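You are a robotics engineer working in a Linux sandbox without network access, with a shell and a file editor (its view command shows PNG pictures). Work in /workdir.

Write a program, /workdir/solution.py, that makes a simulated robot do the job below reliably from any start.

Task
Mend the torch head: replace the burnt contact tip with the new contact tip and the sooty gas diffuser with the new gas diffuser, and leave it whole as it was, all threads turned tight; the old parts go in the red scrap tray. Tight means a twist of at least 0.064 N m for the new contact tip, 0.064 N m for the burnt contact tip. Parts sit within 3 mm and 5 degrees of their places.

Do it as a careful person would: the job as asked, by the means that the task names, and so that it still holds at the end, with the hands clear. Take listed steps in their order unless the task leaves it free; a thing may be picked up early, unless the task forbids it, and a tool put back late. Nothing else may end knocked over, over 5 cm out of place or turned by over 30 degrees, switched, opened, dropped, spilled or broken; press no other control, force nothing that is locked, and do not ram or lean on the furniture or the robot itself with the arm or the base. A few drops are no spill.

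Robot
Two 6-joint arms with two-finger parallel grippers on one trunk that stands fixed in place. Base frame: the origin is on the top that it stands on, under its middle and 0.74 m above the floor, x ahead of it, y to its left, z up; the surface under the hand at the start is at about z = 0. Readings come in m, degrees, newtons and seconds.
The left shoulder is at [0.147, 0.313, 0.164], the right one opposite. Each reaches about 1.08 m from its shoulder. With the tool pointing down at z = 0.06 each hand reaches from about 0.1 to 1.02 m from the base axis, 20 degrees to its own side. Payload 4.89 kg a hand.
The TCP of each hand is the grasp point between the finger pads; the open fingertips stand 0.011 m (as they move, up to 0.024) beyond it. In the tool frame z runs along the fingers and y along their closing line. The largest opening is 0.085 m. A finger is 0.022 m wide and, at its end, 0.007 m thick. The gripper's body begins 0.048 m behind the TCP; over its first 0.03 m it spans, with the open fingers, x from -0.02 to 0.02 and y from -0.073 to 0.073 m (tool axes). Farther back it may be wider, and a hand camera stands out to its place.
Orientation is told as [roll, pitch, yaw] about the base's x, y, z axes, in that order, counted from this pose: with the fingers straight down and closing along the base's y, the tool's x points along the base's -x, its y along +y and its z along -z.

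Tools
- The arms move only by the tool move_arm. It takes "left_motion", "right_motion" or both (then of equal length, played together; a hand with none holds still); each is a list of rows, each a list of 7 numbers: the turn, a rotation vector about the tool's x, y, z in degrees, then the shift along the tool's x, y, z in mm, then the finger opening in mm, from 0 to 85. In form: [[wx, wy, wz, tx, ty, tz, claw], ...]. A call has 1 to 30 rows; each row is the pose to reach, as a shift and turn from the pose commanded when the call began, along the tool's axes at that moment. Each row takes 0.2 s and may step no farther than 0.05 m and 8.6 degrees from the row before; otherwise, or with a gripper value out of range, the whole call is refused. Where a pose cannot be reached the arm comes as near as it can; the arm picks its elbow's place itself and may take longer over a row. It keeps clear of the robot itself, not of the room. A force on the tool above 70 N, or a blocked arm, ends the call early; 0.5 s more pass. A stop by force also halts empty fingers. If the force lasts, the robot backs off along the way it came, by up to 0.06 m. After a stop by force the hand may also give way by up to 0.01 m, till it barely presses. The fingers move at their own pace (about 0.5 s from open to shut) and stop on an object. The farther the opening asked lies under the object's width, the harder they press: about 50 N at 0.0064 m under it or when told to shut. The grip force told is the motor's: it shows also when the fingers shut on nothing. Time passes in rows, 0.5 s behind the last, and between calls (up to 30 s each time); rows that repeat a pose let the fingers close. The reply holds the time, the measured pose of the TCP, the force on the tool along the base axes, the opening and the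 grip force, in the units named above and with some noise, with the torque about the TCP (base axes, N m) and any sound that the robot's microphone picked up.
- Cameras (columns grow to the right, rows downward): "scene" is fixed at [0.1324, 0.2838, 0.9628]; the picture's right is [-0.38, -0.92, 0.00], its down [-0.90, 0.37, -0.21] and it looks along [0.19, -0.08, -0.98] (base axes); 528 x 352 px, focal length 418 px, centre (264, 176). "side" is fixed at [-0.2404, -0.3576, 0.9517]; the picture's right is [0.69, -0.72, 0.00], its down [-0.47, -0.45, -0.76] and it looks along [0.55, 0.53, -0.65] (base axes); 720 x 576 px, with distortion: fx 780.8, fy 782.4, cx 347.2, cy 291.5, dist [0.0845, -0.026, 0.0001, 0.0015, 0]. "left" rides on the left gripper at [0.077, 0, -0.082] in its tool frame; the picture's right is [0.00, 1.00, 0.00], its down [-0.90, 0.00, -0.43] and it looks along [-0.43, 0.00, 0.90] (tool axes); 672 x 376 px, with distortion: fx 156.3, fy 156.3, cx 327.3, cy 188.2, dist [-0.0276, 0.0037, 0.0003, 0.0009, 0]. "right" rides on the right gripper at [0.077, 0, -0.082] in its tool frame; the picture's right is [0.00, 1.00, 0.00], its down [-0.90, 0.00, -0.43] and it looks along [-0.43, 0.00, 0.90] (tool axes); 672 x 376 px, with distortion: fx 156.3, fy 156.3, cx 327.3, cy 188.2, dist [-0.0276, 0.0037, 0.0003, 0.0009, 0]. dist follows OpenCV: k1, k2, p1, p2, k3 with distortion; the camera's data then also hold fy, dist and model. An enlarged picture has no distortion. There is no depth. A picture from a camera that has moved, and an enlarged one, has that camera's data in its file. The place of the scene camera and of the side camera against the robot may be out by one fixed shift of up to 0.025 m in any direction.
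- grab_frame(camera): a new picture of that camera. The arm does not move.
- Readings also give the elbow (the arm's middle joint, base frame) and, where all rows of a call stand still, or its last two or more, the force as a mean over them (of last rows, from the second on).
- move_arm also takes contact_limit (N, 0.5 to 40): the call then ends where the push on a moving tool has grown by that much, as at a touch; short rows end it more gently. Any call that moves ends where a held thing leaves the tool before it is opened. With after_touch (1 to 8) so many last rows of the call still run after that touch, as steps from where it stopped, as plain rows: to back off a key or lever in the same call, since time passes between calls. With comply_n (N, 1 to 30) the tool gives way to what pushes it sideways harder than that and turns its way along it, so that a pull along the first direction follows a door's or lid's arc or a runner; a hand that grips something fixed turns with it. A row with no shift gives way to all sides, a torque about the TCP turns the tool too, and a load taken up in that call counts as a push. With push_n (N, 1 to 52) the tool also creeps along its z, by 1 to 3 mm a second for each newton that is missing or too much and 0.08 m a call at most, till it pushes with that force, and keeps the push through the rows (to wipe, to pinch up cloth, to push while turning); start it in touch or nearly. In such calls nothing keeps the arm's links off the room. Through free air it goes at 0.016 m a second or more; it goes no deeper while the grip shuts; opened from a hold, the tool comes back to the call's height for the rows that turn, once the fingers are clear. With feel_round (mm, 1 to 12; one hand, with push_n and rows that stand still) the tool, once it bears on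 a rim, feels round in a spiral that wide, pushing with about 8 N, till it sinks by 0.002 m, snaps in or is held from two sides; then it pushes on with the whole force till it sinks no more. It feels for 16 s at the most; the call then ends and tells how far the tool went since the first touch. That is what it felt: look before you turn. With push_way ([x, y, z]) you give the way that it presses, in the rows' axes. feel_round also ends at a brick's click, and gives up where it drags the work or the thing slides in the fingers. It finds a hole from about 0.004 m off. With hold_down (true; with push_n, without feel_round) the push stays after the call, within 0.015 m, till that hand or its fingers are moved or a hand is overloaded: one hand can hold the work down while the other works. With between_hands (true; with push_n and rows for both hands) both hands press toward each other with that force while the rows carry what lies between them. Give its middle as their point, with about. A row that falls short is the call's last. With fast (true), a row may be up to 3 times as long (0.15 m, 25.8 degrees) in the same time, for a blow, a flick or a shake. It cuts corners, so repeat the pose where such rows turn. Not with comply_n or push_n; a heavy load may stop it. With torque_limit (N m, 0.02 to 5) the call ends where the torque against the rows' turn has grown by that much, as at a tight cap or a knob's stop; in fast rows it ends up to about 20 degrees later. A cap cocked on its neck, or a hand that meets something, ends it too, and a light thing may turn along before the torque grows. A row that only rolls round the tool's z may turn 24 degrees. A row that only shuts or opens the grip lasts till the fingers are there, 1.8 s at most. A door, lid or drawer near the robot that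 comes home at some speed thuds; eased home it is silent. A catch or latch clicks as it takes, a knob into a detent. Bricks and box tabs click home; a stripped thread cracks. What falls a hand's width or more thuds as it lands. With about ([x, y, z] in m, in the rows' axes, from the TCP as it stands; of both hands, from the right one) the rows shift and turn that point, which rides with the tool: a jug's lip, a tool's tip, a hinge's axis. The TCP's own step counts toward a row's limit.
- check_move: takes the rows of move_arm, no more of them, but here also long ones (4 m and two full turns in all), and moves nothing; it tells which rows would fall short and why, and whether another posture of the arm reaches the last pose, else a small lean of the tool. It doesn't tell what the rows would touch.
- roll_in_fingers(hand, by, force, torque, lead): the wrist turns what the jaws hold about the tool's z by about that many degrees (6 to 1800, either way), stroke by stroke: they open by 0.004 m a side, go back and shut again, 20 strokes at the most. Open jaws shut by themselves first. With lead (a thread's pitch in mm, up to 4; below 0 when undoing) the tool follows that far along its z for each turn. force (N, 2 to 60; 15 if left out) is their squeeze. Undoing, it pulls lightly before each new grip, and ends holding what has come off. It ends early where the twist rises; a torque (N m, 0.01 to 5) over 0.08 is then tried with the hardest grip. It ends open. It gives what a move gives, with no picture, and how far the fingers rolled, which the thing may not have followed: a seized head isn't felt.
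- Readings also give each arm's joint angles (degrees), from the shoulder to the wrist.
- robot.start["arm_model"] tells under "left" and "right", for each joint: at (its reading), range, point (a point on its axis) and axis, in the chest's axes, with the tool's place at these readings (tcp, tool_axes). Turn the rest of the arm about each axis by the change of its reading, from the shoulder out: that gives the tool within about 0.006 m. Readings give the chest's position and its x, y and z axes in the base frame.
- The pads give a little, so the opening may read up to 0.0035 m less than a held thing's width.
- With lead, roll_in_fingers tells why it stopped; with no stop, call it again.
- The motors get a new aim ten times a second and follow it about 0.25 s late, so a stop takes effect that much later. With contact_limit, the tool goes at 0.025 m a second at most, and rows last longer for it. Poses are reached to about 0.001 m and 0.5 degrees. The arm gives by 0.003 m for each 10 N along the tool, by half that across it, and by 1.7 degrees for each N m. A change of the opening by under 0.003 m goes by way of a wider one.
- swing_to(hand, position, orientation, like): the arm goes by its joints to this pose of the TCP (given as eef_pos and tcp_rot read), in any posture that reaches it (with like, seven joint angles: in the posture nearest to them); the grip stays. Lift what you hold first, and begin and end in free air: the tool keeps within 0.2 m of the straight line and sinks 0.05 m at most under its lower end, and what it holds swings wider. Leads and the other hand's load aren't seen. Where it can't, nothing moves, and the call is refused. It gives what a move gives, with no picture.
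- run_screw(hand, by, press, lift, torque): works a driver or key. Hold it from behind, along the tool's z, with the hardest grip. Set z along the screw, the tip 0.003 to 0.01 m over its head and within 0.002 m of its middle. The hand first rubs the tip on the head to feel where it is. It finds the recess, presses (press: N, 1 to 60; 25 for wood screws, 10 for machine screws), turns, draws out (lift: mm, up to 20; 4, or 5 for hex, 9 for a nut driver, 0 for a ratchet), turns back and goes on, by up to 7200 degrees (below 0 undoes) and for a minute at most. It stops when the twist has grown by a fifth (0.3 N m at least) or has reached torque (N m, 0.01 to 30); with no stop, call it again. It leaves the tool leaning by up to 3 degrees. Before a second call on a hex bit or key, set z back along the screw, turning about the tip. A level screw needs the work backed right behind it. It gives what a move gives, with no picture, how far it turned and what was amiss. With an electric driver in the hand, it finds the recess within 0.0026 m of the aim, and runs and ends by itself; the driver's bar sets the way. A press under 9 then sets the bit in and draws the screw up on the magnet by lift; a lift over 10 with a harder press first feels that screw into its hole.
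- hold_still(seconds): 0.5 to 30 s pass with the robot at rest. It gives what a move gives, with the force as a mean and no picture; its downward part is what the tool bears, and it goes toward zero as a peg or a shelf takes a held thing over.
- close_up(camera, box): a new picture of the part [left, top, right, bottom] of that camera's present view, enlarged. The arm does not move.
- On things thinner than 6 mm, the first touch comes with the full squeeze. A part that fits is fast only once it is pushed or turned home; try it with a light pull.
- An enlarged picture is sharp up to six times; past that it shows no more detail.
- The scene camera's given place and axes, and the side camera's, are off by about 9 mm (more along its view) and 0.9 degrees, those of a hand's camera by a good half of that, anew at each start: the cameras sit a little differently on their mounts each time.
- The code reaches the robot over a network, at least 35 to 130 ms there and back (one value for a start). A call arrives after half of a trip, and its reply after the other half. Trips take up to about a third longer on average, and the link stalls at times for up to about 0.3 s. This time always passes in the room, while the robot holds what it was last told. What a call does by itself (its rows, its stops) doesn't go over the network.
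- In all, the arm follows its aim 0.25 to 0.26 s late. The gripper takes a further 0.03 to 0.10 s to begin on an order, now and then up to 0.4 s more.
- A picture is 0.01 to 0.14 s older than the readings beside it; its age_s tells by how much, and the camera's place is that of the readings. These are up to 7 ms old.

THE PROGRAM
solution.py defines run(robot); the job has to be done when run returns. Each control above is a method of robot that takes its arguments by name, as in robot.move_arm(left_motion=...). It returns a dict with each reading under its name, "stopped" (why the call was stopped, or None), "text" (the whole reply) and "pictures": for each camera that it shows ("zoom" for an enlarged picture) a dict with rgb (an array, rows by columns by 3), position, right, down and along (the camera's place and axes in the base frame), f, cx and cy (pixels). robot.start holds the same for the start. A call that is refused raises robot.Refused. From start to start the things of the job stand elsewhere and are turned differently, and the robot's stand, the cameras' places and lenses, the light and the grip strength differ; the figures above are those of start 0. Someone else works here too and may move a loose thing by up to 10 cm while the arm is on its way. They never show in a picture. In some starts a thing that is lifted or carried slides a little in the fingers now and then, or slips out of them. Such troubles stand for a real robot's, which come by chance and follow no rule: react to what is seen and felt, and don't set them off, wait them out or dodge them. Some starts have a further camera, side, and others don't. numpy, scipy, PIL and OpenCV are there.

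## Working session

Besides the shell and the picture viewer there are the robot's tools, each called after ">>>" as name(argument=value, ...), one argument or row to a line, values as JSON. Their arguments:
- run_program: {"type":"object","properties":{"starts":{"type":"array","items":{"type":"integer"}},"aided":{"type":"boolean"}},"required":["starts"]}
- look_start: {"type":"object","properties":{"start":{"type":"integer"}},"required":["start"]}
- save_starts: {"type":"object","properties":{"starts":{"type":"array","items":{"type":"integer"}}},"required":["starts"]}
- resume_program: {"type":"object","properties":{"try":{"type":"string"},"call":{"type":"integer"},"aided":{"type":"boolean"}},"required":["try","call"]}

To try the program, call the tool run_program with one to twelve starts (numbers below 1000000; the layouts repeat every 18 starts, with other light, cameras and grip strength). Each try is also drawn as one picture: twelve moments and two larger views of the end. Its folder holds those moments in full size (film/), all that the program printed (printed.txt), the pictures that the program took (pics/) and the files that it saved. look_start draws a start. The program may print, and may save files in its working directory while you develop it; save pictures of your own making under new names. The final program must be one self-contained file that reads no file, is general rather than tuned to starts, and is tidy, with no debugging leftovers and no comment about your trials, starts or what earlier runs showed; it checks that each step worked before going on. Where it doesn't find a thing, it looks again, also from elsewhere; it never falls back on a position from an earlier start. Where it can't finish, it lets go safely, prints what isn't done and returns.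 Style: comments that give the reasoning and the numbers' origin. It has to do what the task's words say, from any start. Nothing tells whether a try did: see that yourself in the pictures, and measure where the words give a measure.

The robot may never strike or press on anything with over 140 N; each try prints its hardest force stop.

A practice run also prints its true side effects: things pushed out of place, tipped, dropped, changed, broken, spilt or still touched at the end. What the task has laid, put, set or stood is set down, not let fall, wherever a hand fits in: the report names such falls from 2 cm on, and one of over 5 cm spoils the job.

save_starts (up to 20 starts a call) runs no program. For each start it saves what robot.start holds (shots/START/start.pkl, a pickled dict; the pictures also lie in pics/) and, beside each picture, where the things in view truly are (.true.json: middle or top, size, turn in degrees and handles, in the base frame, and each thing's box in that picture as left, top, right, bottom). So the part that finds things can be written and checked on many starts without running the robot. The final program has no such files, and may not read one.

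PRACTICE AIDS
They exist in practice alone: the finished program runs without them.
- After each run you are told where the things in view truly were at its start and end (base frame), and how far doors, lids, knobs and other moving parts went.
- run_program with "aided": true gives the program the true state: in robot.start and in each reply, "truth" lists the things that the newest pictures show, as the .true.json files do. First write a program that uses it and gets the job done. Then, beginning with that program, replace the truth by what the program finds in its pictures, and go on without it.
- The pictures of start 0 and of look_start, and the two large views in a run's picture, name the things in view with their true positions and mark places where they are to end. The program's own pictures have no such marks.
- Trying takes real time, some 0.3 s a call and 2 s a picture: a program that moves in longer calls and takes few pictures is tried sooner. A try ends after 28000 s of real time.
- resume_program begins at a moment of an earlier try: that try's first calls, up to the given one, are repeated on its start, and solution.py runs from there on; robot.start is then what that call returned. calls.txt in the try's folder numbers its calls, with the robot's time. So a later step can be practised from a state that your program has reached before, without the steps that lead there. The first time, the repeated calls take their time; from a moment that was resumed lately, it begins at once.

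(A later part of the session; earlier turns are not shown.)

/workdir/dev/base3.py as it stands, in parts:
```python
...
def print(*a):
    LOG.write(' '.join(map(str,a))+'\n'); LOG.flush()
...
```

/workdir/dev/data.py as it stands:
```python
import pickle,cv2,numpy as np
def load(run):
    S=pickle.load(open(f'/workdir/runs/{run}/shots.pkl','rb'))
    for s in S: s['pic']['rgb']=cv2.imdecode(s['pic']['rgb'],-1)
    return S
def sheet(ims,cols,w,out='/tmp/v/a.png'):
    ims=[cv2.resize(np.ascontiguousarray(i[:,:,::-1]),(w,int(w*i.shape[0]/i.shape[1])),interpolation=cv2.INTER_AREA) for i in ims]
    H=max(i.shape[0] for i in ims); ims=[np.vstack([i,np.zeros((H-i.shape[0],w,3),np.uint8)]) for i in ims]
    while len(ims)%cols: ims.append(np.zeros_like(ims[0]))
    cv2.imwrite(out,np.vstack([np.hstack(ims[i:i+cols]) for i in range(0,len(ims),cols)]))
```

```bash
cd /workdir && for r in 005_start0 006_start0 007_start0 008_start0; do echo == $r; grep -v hose runs/$r/log.txt | cut -c1-260 | tail -16; done; echo; grep -h -A1 'feel' runs/011_start0/log.txt runs/014_start2/log.txt | cut -c1-420 | head -14
```

```text
== 005_start0
TRUTH {'name': 'burnt contact tip', 'centre': [0.385, 0.195, 0.157], 'size': [0.012, 0.012, 0.04], 'yaw': -90.0, 'tilt': 0, 'foot_top_z': [0.137, 0.177]}
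roll t=67.0 p=[384.8 195.1 175.3] rot=[0.0, -0.3, 179.9] F=[ 0.2  0.1 -0.2] T=[-0.02  0.   -0.02] op=18.3 g=0.0 stop=None
     ['fingers rolled: -360.0', 'strokes: 3']
TRUTH {'name': 'burnt contact tip', 'centre': [0.385, 0.195, 0.159], 'size': [0.012, 0.012, 0.04], 'yaw': -90.0, 'tilt': 0, 'foot_top_z': [0.139, 0.179]}
roll t=99.0 p=[384.8 195.1 176.1] rot=[0.5, -0.2, 179.8] F=[-0.6  0.6  1.1] T=[-0.03 -0.01  0.01] op=18.3 g=0.1 stop=None
     ['fingers rolled: -360.0', 'strokes: 3']
TRUTH {'name': 'burnt contact tip', 'centre': [0.385, 0.195, 0.16], 'size': [0.012, 0.012, 0.04], 'yaw': -91.0, 'tilt': 0, 'foot_top_z': [0.14, 0.18]}
roll t=130.3 p=[385.5 194.8 177.2] rot=[0.3, 0.1, 179.7] F=[ 0.  -0.7 -0.8] T=[ 0.   -0.01  0.  ] op=18.3 g=0.1 stop=None
     ['fingers rolled: -360.0', 'strokes: 3']
TRUTH {'name': 'burnt contact tip', 'centre': [0.385, 0.195, 0.162], 'size': [0.012, 0.012, 0.04], 'yaw': -91.0, 'tilt': 0, 'foot_top_z': [0.142, 0.182]}
roll t=161.6 p=[385.4 195.  178.5] rot=[0.0, 0.4, 179.3] F=[-0.2 -0.5 -0.6] T=[0.01 0.02 0.01] op=18.3 g=0.1 stop=None
     ['fingers rolled: -360.0', 'strokes: 3']
TRUTH {'name': 'burnt contact tip', 'centre': [0.385, 0.195, 0.163], 'size': [0.012, 0.012, 0.04], 'yaw': -92.0, 'tilt': 0, 'foot_top_z': [0.143, 0.183]}
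roll t=210.5 p=[384.7 195.3 184.3] rot=[0.4, 0.0, -52.5] F=[ 0.5  0.4 -1.1] T=[-0.04  0.04  0.02] op=12.4 g=50.2 stop=it has come off its thread and is still held
     ['fingers rolled: -360.0', 'strokes: 5', 'stopped: it has come off its thread and is still held']
TRUTH {'name': 'burnt contact tip', 'centre': [0.385, 0.195, 0.168], 'size': [0.012, 0.012, 0.04], 'yaw': -51.0, 'tilt': 0, 'foot_top_z': [0.148, 0.188]}
== 006_start0
settled 5 t=227.6 p=[338.4 110.   35.9] rot=[0.1, 0.1, 0.0] F=[ 1.4 -0.4 -0.4] T=[-0.02  0.02  0.02] op=30.4 g=0.1 stop=None
go t=229.0 p=[338.3 110.   35.7] rot=[0.1, 0.1, 0.1] F=[0.  0.3 0. ] T=[-0.01  0.    0.03] op=12.0 g=25.8 stop=None
go t=231.5 p=[337.7 112.8 204.3] rot=[0.0, 0.0, 0.1] F=[ 0.3  0.2 -0.4] T=[ 0.   -0.01  0.05] op=7.2 g=0.0 stop=stopped in row 6 (right hand): the held thing left the tool; the commanded pose is now the measured one
     ['stopped in row 6 (right hand): the held thing left the tool; the commanded pose is now the measured one']
TRUTH {'name': 'new contact tip', 'centre': [0.338, 0.113, 0.02], 'size': [0.012, 0.012, 0.04], 'yaw': 15.0, 'tilt': 0, 'foot_top_z': [0.0, 0.04]}
go t=232.9 p=[385.9 194.9 203.2] rot=[-0.2, 0.1, 0.1] F=[ 0.5  0.3 -0.3] T=[0.03 0.05 0.02] op=7.2 g=0.1 stop=None
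settled 5 t=238.3 p=[384.2 194.8 190.2] rot=[0.0, 0.0, 0.1] F=[0.2 0.6 0.3] T=[ 0.   -0.01  0.  ] op=7.2 g=0.1 stop=None
touch t=243.0 p=[384.2 195.9 170.5] rot=[0.0, 0.0, 0.1] F=[ 0.1  0.3 -0.2] T=[-0.01  0.03 -0.01] op=7.2 g=0.1 stop=None
TRUTH {'name': 'new contact tip', 'centre': [0.338, 0.113, 0.02], 'size': [0.012, 0.012, 0.04], 'yaw': 15.0, 'tilt': 0, 'foot_top_z': [0.0, 0.04]}
go t=244.5 p=[384.3 195.9 170.6] rot=[0.0, 0.0, 0.1] F=[0.2 0.5 0.6] T=[-0.01 -0.01  0.01] op=7.2 g=0.0 stop=None
roll t=246.6 p=[384.2 195.9 170.1] rot=[0.0, 0.0, 0.1] F=[ 0.2 -1.   0.4] T=[0.   0.   0.01] op=0.0 g=38.0 stop=the jaws are shut, and hold nothing
     ['fingers rolled: 0.0', 'strokes: 0', 'stopped: the jaws are shut, and hold nothing']
TRUTH {'name': 'new contact tip', 'centre': [0.338, 0.113, 0.02], 'size': [0.012, 0.012, 0.04], 'yaw': 15.0, 'tilt': 0, 'foot_top_z': [0.0, 0.04]}
roll t=248.7 p=[384.2 195.9 170.1] rot=[0.0, 0.0, 0.1] F=[-0.4  1.  -0.4] T=[ 0.01 -0.01 -0.01] op=0.0 g=38.2 stop=the jaws are shut, and hold nothing
     ['fingers rolled: 0.0', 'strokes: 0', 'stopped: the jaws are shut, and hold nothing']
TRUTH {'name': 'new contact tip', 'centre': [0.338, 0.113, 0.02], 'size': [0.012, 0.012, 0.04], 'yaw': 15.0, 'tilt': 0, 'foot_top_z': [0.0, 0.04]}
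== 007_start0
TRUTH {'name': 'new contact tip', 'centre': [0.338, 0.11, 0.058], 'size': [0.012, 0.012, 0.04], 'yaw': 30.0, 'tilt': 0, 'foot_top_z': [0.038, 0.078]}
go t=234.7 p=[336.5 109.7 114. ] rot=[0.2, 0.1, 0.0] F=[-0.2 -0.3 -0.8] T=[ 0.06 -0.02  0.02] op=12.0 g=25.1 stop=None
TRUTH {'name': 'new contact tip', 'centre': [0.337, 0.11, 0.098], 'size': [0.012, 0.012, 0.04], 'yaw': 30.0, 'tilt': 0, 'foot_top_z': [0.078, 0.119]}
go t=235.9 p=[337.6 109.9 205.4] rot=[0.2, 0.1, 0.0] F=[-0.3  0.1  0.4] T=[ 0.   -0.01 -0.02] op=12.0 g=25.2 stop=None
go t=237.1 p=[384.7 195.7 203.7] rot=[-0.1, 0.2, 0.1] F=[-0.9 -0.3 -0.4] T=[ 0.   -0.01  0.03] op=12.0 g=25.7 stop=None
settled 2 t=239.5 p=[385.2 195.2 190.2] rot=[0.1, 0.1, 0.1] F=[ 0.4  0.  -0.9] T=[ 0.01  0.   -0.07] op=12.0 g=25.3 stop=None
touch t=242.6 p=[384.8 195.  179.3] rot=[0.0, 0.1, 0.0] F=[ 0.  -2.5 -1.7] T=[-0.09 -0.06 -0.03] op=12.0 g=25.3 stop=stopped in row 12 (right hand): the force on the tool changed by as much as was asked; the commanded pose now lies on the row's line, as far al
     ["stopped in row 12 (right hand): the force on the tool changed by as much as was asked; the commanded pose now lies on the row's line, as far along as the tool got"]
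TRUTH {'name': 'new contact tip', 'centre': [0.385, 0.195, 0.163], 'size': [0.012, 0.012, 0.04], 'yaw': 37.0, 'tilt': 0, 'foot_top_z': [0.143, 0.183]}
go t=244.1 p=[384.8 195.1 179.2] rot=[-0.1, 0.2, 0.0] F=[-0.5 -3.3 -1.7] T=[-0.1  -0.03 -0.05] op=12.0 g=24.8 stop=None
roll t=270.9 p=[384.8 195.  177.6] rot=[0.0, 0.0, 0.4] F=[-0.1  0.6 -0.1] T=[ 0.   -0.01  0.  ] op=18.4 g=0.0 stop=None
     ['fingers rolled: 360.0', 'strokes: 4']
TRUTH {'name': 'new contact tip', 'centre': [0.385, 0.195, 0.162], 'size': [0.012, 0.012, 0.04], 'yaw': 41.0, 'tilt': 0, 'foot_top_z': [0.142, 0.182]}
roll t=331.0 p=[384.8 194.7 174. ] rot=[0.2, -0.2, -100.3] F=[ 0.3  0.7 -0.1] T=[ 0.01 -0.01  0.01] op=18.4 g=0.1 stop=None
     ['fingers rolled: 1000.0', 'strokes: 7']
TRUTH {'name': 'new contact tip', 'centre': [0.385, 0.195, 0.157], 'size': [0.012, 0.012, 0.04], 'yaw': 123.0, 'tilt': 0, 'foot_top_z': [0.137, 0.177]}
== 008_start0
TRUTH [0.383, 0.196, 0.171] -84.0 0
touch t=404.4 p=[383.8 195.1 171.2] rot=[0.0, 0.1, 0.5] F=[-0.4 -0.2  0.2] T=[ 0.    0.04 -0.02] op=27.1 g=40.9 stop=stopped in row 6 (right hand): the force on the tool changed by as much as was asked; the commanded pose now lies on the row's line, as far alo
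     ["stopped in row 6 (right hand): the force on the tool changed by as much as was asked; the commanded pose now lies on the row's line, as far along as the tool got"]
TRUTH [0.383, 0.195, 0.165] -84.0 0
touch t=405.8 p=[384.  195.1 171.2] rot=[0.0, 0.0, 0.5] F=[-0.4 -0.9 -0.5] T=[-0.01 -0.03  0.  ] op=27.1 g=40.0 stop=stopped in row 3 (right hand): the force on the tool changed by as much as was asked; the commanded pose now lies on the row's line, as far alo
     ["stopped in row 3 (right hand): the force on the tool changed by as much as was asked; the commanded pose now lies on the row's line, as far along as the tool got"]
TRUTH [0.383, 0.195, 0.165] -84.0 0
touch t=407.2 p=[384.6 195.9 171.2] rot=[0.0, 0.0, 0.5] F=[0.1 0.1 0.7] T=[ 0.03 -0.01  0.04] op=27.1 g=39.9 stop=stopped in row 4 (right hand): the force on the tool changed by as much as was asked; the commanded pose now lies on the row's line, as far along 
     ["stopped in row 4 (right hand): the force on the tool changed by as much as was asked; the commanded pose now lies on the row's line, as far along as the tool got"]
TRUTH [0.383, 0.196, 0.165] -84.0 0
touch t=408.6 p=[384.5 195.9 171.2] rot=[0.0, 0.1, 0.5] F=[0.  0.8 1.4] T=[-0.01 -0.04 -0.01] op=27.1 g=39.9 stop=stopped in row 4 (right hand): the force on the tool changed by as much as was asked; the commanded pose now lies on the row's line, as far along 
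     ["stopped in row 4 (right hand): the force on the tool changed by as much as was asked; the commanded pose now lies on the row's line, as far along as the tool got"]
TRUTH [0.383, 0.196, 0.165] -84.0 0
go t=409.8 p=[384.4 195.9 171.2] rot=[0.0, 0.1, 0.5] F=[0.  0.  0.2] T=[ 0.   -0.04 -0.02] op=45.0 g=0.1 stop=None
go t=411.0 p=[384.4 195.3 250.8] rot=[0.0, 0.0, 0.5] F=[-0.6 -0.3 -0.9] T=[ 0.02 -0.01  0.  ] op=45.0 g=0.0 stop=None
TRUTH [0.383, 0.196, 0.165] -84.0 1

feel t=382.1 p=[384.1 194.7 157. ] rot=[0.2, 0.0, -0.6] F=[0.5 0.3 0.3] T=[-0.02  0.02  0.  ] op=20.5 g=37.9 stop=stopped in row 3 (right hand): it sank and bears again, or is held from two sides; the commanded pose is now the measured one
     ['the right tool went since the first touch: [0.0, -0.0015, -0.018]', 'stopped in row 3 (right hand): it sank and bears again, or is held from two sides; the commanded pose is now the measured one']
--
feel t=395.7 p=[384.5 194.1 157. ] rot=[0.7, -0.1, -0.6] F=[0.  0.2 0. ] T=[0.03 0.01 0.01] op=20.5 g=38.4 stop=stopped in row 3 (right hand): it sank and bears again, or is held from two sides; the commanded pose is now the measured one
     ['the right tool went since the first touch: [-0.0004, -0.0014, 0.0001]', 'stopped in row 3 (right hand): it sank and bears again, or is held from two sides; the commanded pose is now the measured one']
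--
feel t=415.0 p=[384.6 195.8 156.8] rot=[-0.4, -0.2, -1.3] F=[ 0.3 -1.5  1.1] T=[-0.02  0.02  0.02] op=20.5 g=38.9 stop=stopped in row 3 (right hand): it sank and bears again, or is held from two sides; the commanded pose is now the measured one
     ['the right tool went since the first touch: [0.0001, 0.0015, 0.0]', 'stopped in row 3 (right hand): it sank and bears again, or is held from two sides; the commanded pose is now the measured one']
--
feel t=424.0 p=[384.7 196.4 174.9] rot=[-0.7, -0.1, -1.3] F=[ 0.  -1.   0.9] T=[-0.04  0.01  0.01] op=20.5 g=38.4 stop=stopped in row 3 (right hand): it sank and bears again, or is held from two sides; the commanded pose is now the measured one
     ['the right tool went since the first touch: [-0.0007, 0.0014, -0.0001]', 'stopped in row 3 (right hand): it sank and bears again, or is held from two sides; the commanded pose is now the measured one']
--
feel t=436.5 p=[384.5 195.3 156.9] rot=[-0.7, -0.2, -1.3] F=[-0.1 -0.2  1.3] T=[-0.01 -0.02 -0.01] op=20.5 g=38.5 stop=stopped in row 3 (right hand): it sank and bears again, or is held from two sides; the commanded pose is now the measured one
     ['the right tool went since the first touch: [-0.0002, 0.0012, -0.018]', 'stopped in row 3 (right hand): it sank and bears again, or is held from two sides; the commanded pose is now the measured one']
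```

```bash
cd /workdir && grep -v hose runs/008_start0/log.txt | grep -v '^     ' | cut -c1-200 | head -42; echo; grep -v hose runs/010_start0/log.txt | grep -i -E 'heard|snap|pop' | cut -c1-300 | head; grep -h -i 'heard' runs/011_start0/log.txt | cut -c1-300 | head -5; tail -5 runs/008_start0/calls.txt | cut -c1-200
```

```text
roll -180 t=333.3 p=[385.3 195.2 173.5] rot=[0.4, -0.4, 80.4] F=[-0.3  0.   0.2] T=[-0.02 -0.02  0.  ] op=20.5 g=0.0 stop=None
go t=334.7 p=[385.2 195.  173.2] rot=[0.4, -0.5, 80.1] F=[-0.8  0.6  0.2] T=[ 0.02  0.   -0.02] op=11.5 g=49.7 stop=None
roll 180 t=337.0 p=[385.3 194.8 172.9] rot=[0.4, 0.0, 6.2] F=[ 0.4  0.1 -0.1] T=[-0.04 -0.03 -0.04] op=11.5 g=49.6 stop=stopped in row 9 (right hand): the torque grew by the amount asked; the commande
TRUTH [0.385, 0.195, 0.157] 50.0 0
go t=338.7 p=[385.3 194.8 172.9] rot=[0.4, 0.0, 6.3] F=[-0.6  0.7 -0.3] T=[-0.02  0.    0.  ] op=11.5 g=50.2 stop=None
roll 3 t=340.3 p=[385.3 194.8 172.9] rot=[0.4, 0.0, 3.4] F=[ 1.3 -0.4  0.7] T=[-0.02 -0.04  0.05] op=11.5 g=49.5 stop=None
roll 3 t=341.8 p=[385.2 194.8 172.9] rot=[0.3, -0.1, 0.7] F=[ 1.1 -0.1  0.4] T=[ 0.01 -0.01  0.06] op=11.5 g=49.5 stop=None
roll 3 t=343.4 p=[385.2 194.7 172.9] rot=[0.4, -0.2, -2.2] F=[ 1.2  3.1 -0.4] T=[-0.02 -0.03  0.08] op=11.5 g=49.7 stop=None
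roll 3 t=345.0 p=[385.2 194.7 172.8] rot=[0.5, -0.1, -5.5] F=[1.7 3.2 0.4] T=[-0.04  0.    0.06] op=11.5 g=50.1 stop=None
TRUTH [0.385, 0.195, 0.157] 40.0 0
roll 3 t=346.7 p=[385.2 194.7 172.8] rot=[0.4, -0.1, -8.2] F=[-0.3  0.8  0.2] T=[ 0.01 -0.02  0.07] op=11.5 g=50.1 stop=None
roll 3 t=348.2 p=[385.2 194.7 172.8] rot=[0.3, 0.0, -11.1] F=[-0.1  0.7 -0.3] T=[-0.02 -0.01  0.09] op=11.5 g=49.7 stop=None
roll 3 t=349.8 p=[385.2 194.8 172.8] rot=[0.2, 0.0, -14.2] F=[-0.4  0.1  0.5] T=[-0.04  0.    0.14] op=11.5 g=49.6 stop=None
roll 3 t=352.2 p=[385.1 194.8 172.8] rot=[0.2, 0.0, -17.3] F=[ 0.   0.2 -0.7] T=[0.   0.03 0.15] op=12.0 g=49.3 stop=None
TRUTH [0.385, 0.195, 0.157] 36.0 0
go t=354.2 p=[385.2 194.9 173.1] rot=[0.1, 0.0, -17.3] F=[ 0.  -0.4  0. ] T=[ 0.01 -0.01  0.  ] op=29.9 g=0.2 stop=None
go t=355.2 p=[386.5 195.  234.1] rot=[0.2, 0.0, -17.3] F=[-0.5 -0.5 -1.2] T=[ 0.02 -0.02  0.02] op=29.9 g=0.1 stop=None
go t=356.7 p=[443.2 337.9 230.8] rot=[0.2, 0.1, -0.4] F=[ 0.   0.1 -0.5] T=[0.01 0.   0.02] op=39.7 g=0.0 stop=None
go t=358.3 p=[445.9 338.6  61.3] rot=[0.2, 0.1, -0.5] F=[-0.9  0.1  0.1] T=[-0.02  0.01 -0.02] op=39.7 g=0.1 stop=None
settled 5 t=363.0 p=[443.9 336.   30.6] rot=[0.3, 0.1, -0.5] F=[-0.9  0.4  0.2] T=[ 0.01 -0.02  0.04] op=39.7 g=0.1 stop=None
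go t=364.4 p=[443.8 336.1  30.4] rot=[0.3, 0.1, -0.5] F=[ 0.7 -0.4  0.6] T=[0.01 0.01 0.02] op=20.2 g=38.6 stop=None
go t=365.6 p=[444.3 335.5  59.9] rot=[0.3, 0.1, -0.5] F=[ 0.3  0.2 -0.1] T=[0.01 0.   0.01] op=20.2 g=38.6 stop=None
go t=367.2 p=[444.3 334.3 226.1] rot=[0.2, 0.2, -0.5] F=[ 0.2 -0.2 -1.4] T=[-0.02  0.   -0.01] op=20.2 g=38.4 stop=None
TRUTH [0.444, 0.334, 0.21] 4.0 0
go t=368.8 p=[387.  194.6 225.1] rot=[0.3, 0.1, -0.5] F=[ 0.  -1.2  0.3] T=[ 0.01  0.01 -0.02] op=20.2 g=38.9 stop=None
settled 2 t=371.2 p=[384.9 195.  212. ] rot=[0.3, 0.1, -0.5] F=[ 0.  -0.4 -0.9] T=[-0.04 -0.02 -0.01] op=20.2 g=38.8 stop=None
touch t=374.8 p=[383.6 195.9 183.1] rot=[0.2, 0.0, -0.5] F=[ 1.8 -1.3  0.5] T=[-0.03 -0.05 -0.01] op=20.2 g=39.3 stop=None
TRUTH [0.384, 0.196, 0.167] 4.0 0
touch t=376.7 p=[383.7 195.6 175.3] rot=[0.3, 0.1, -0.5] F=[0.5 0.1 0.3] T=[ 0.01  0.02 -0.02] op=20.2 g=38.5 stop=stopped in row 6 (right hand): the force on the tool changed by as much as was asked;
TRUTH [0.384, 0.196, 0.159] 4.0 0
go t=378.0 p=[383.7 195.6 175.3] rot=[0.3, 0.1, -0.5] F=[0.  0.1 0.2] T=[0.01 0.04 0.  ] op=36.1 g=0.0 stop=None
go t=379.2 p=[384.8 196.3 255.1] rot=[0.3, 0.1, -0.5] F=[-0.8 -0.2 -0.5] T=[-0.04  0.   -0.01] op=36.1 g=0.0 stop=None
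TRUTH [0.384, 0.196, 0.159] 4.0 0
go t=380.9 p=[402.8   1.3 231.8] rot=[0.6, 0.1, 0.0] F=[ 0.4 -0.6  0.1] T=[ 0.03 -0.01 -0.02] op=45.0 g=0.1 stop=None
go t=382.1 p=[400.9   0.5 111.1] rot=[0.2, 0.2, 0.0] F=[-0.1 -0.3  0.5] T=[-0.02 -0.02  0.  ] op=45.0 g=0.0 stop=None
settled 5 t=387.7 p=[401.4   0.6  44.2] rot=[0.3, 0.1, 0.0] F=[ 0.2 -0.2 -0.9] T=[0.04 0.03 0.01] op=45.0 g=0.1 stop=None
go t=389.3 p=[401.6   1.5  44. ] rot=[0.3, 0.1, 0.0] F=[ 1.  -0.2  0.4] T=[ 0.02 -0.04 -0.02] op=27.1 g=40.4 stop=None
go t=390.5 p=[401.4   1.1  74.8] rot=[-0.1, 0.2, 0.0] F=[ 0.4 -0.2 -0.9] T=[ 0.    0.01 -0.05] op=27.1 g=40.1 stop=None
go t=392.1 p=[402.4   0.8 239.6] rot=[-0.1, 0.3, 0.0] F=[ 0.1 -0.4 -1.1] T=[ 0.04 -0.01  0.  ] op=27.1 g=40.3 stop=None
TRUTH [0.401, 0.001, 0.234] -85.0 0
go t=393.7 p=[385.2 195.1 240.4] rot=[-0.1, 0.1, 0.5] F=[-0.1  0.7 -1.9] T=[ 0.   -0.01 -0.01] op=27.1 g=40.4 stop=None
settled 3 t=396.9 p=[384.8 194.8 227.9] rot=[0.0, 0.1, 0.5] F=[ 0.2  0.4 -0.4] T=[ 0.   -0.02  0.03] op=27.1 g=40.3 stop=None

     ['heard: snap']
158 408.6 s move_arm
159 408.6 s close_up
160 409.8 s move_arm
161 411.0 s move_arm
162 411.1 s close_up
```

```bash
cd /workdir/dev && rm -f /tmp/v/a.png && python3 -c "
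from data import *
S=load('012_start16'); T=load('014_start2')
print([(s['tag'],s['box'],(s['p']*1000).round()) for s in S[2:18]])
ims=[S[i]['pic']['rgb'] for i in (7,8,11,12,13,16,17)]+[T[i]['pic']['rgb'] for i in (8,13,15,18,20,22,23,26)]
sheet(ims,3,600)
"
```

```text
[('far new contact tip', [292, 156, 404, 219], array([328., 118., 380.])), ('far new gas diffuser', [231, 4, 343, 66], array([328., 118., 380.])), ('cal', [213, 115, 437, 240], array([386.,  98., 232.])), ('cal', [216, 116, 440, 242], array([386.,  95., 227.])), ('cal', [217, 116, 441, 241], array([383.,  94., 230.])), ('near shroud nozzle', [252, 157, 402, 240], array([385.,  95., 200.])), ('hand shroud nozzle', [215, 168, 439, 293], array([382.,  94., 243.])), ('hand shroud nozzle', [215, 168, 439, 293], array([ 252., -160.,  236.])), ('put shroud nozzle', [215, 94, 439, 219], array([ 251., -160.,  241.])), ('torch old', [251, 152, 400, 235], array([380.,  97., 216.])), ('near sooty gas diffuser', [254, 151, 404, 235], array([386.,  93., 206.])), ('hand sooty gas diffuser', [215, 168, 439, 293], array([383.,  95., 240.])), ('hand sooty gas diffuser', [215, 168, 439, 293], array([254.,   1., 238.])), ('put sooty gas diffuser', [216, 95, 440, 221], array([247.,  -1., 242.])), ('near shroud nozzle', [255, 156, 404, 239], array([ 251., -162.,   95.])), ('hand shroud nozzle', [215, 168, 439, 293], array([ 250., -161.,  240.]))]
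```

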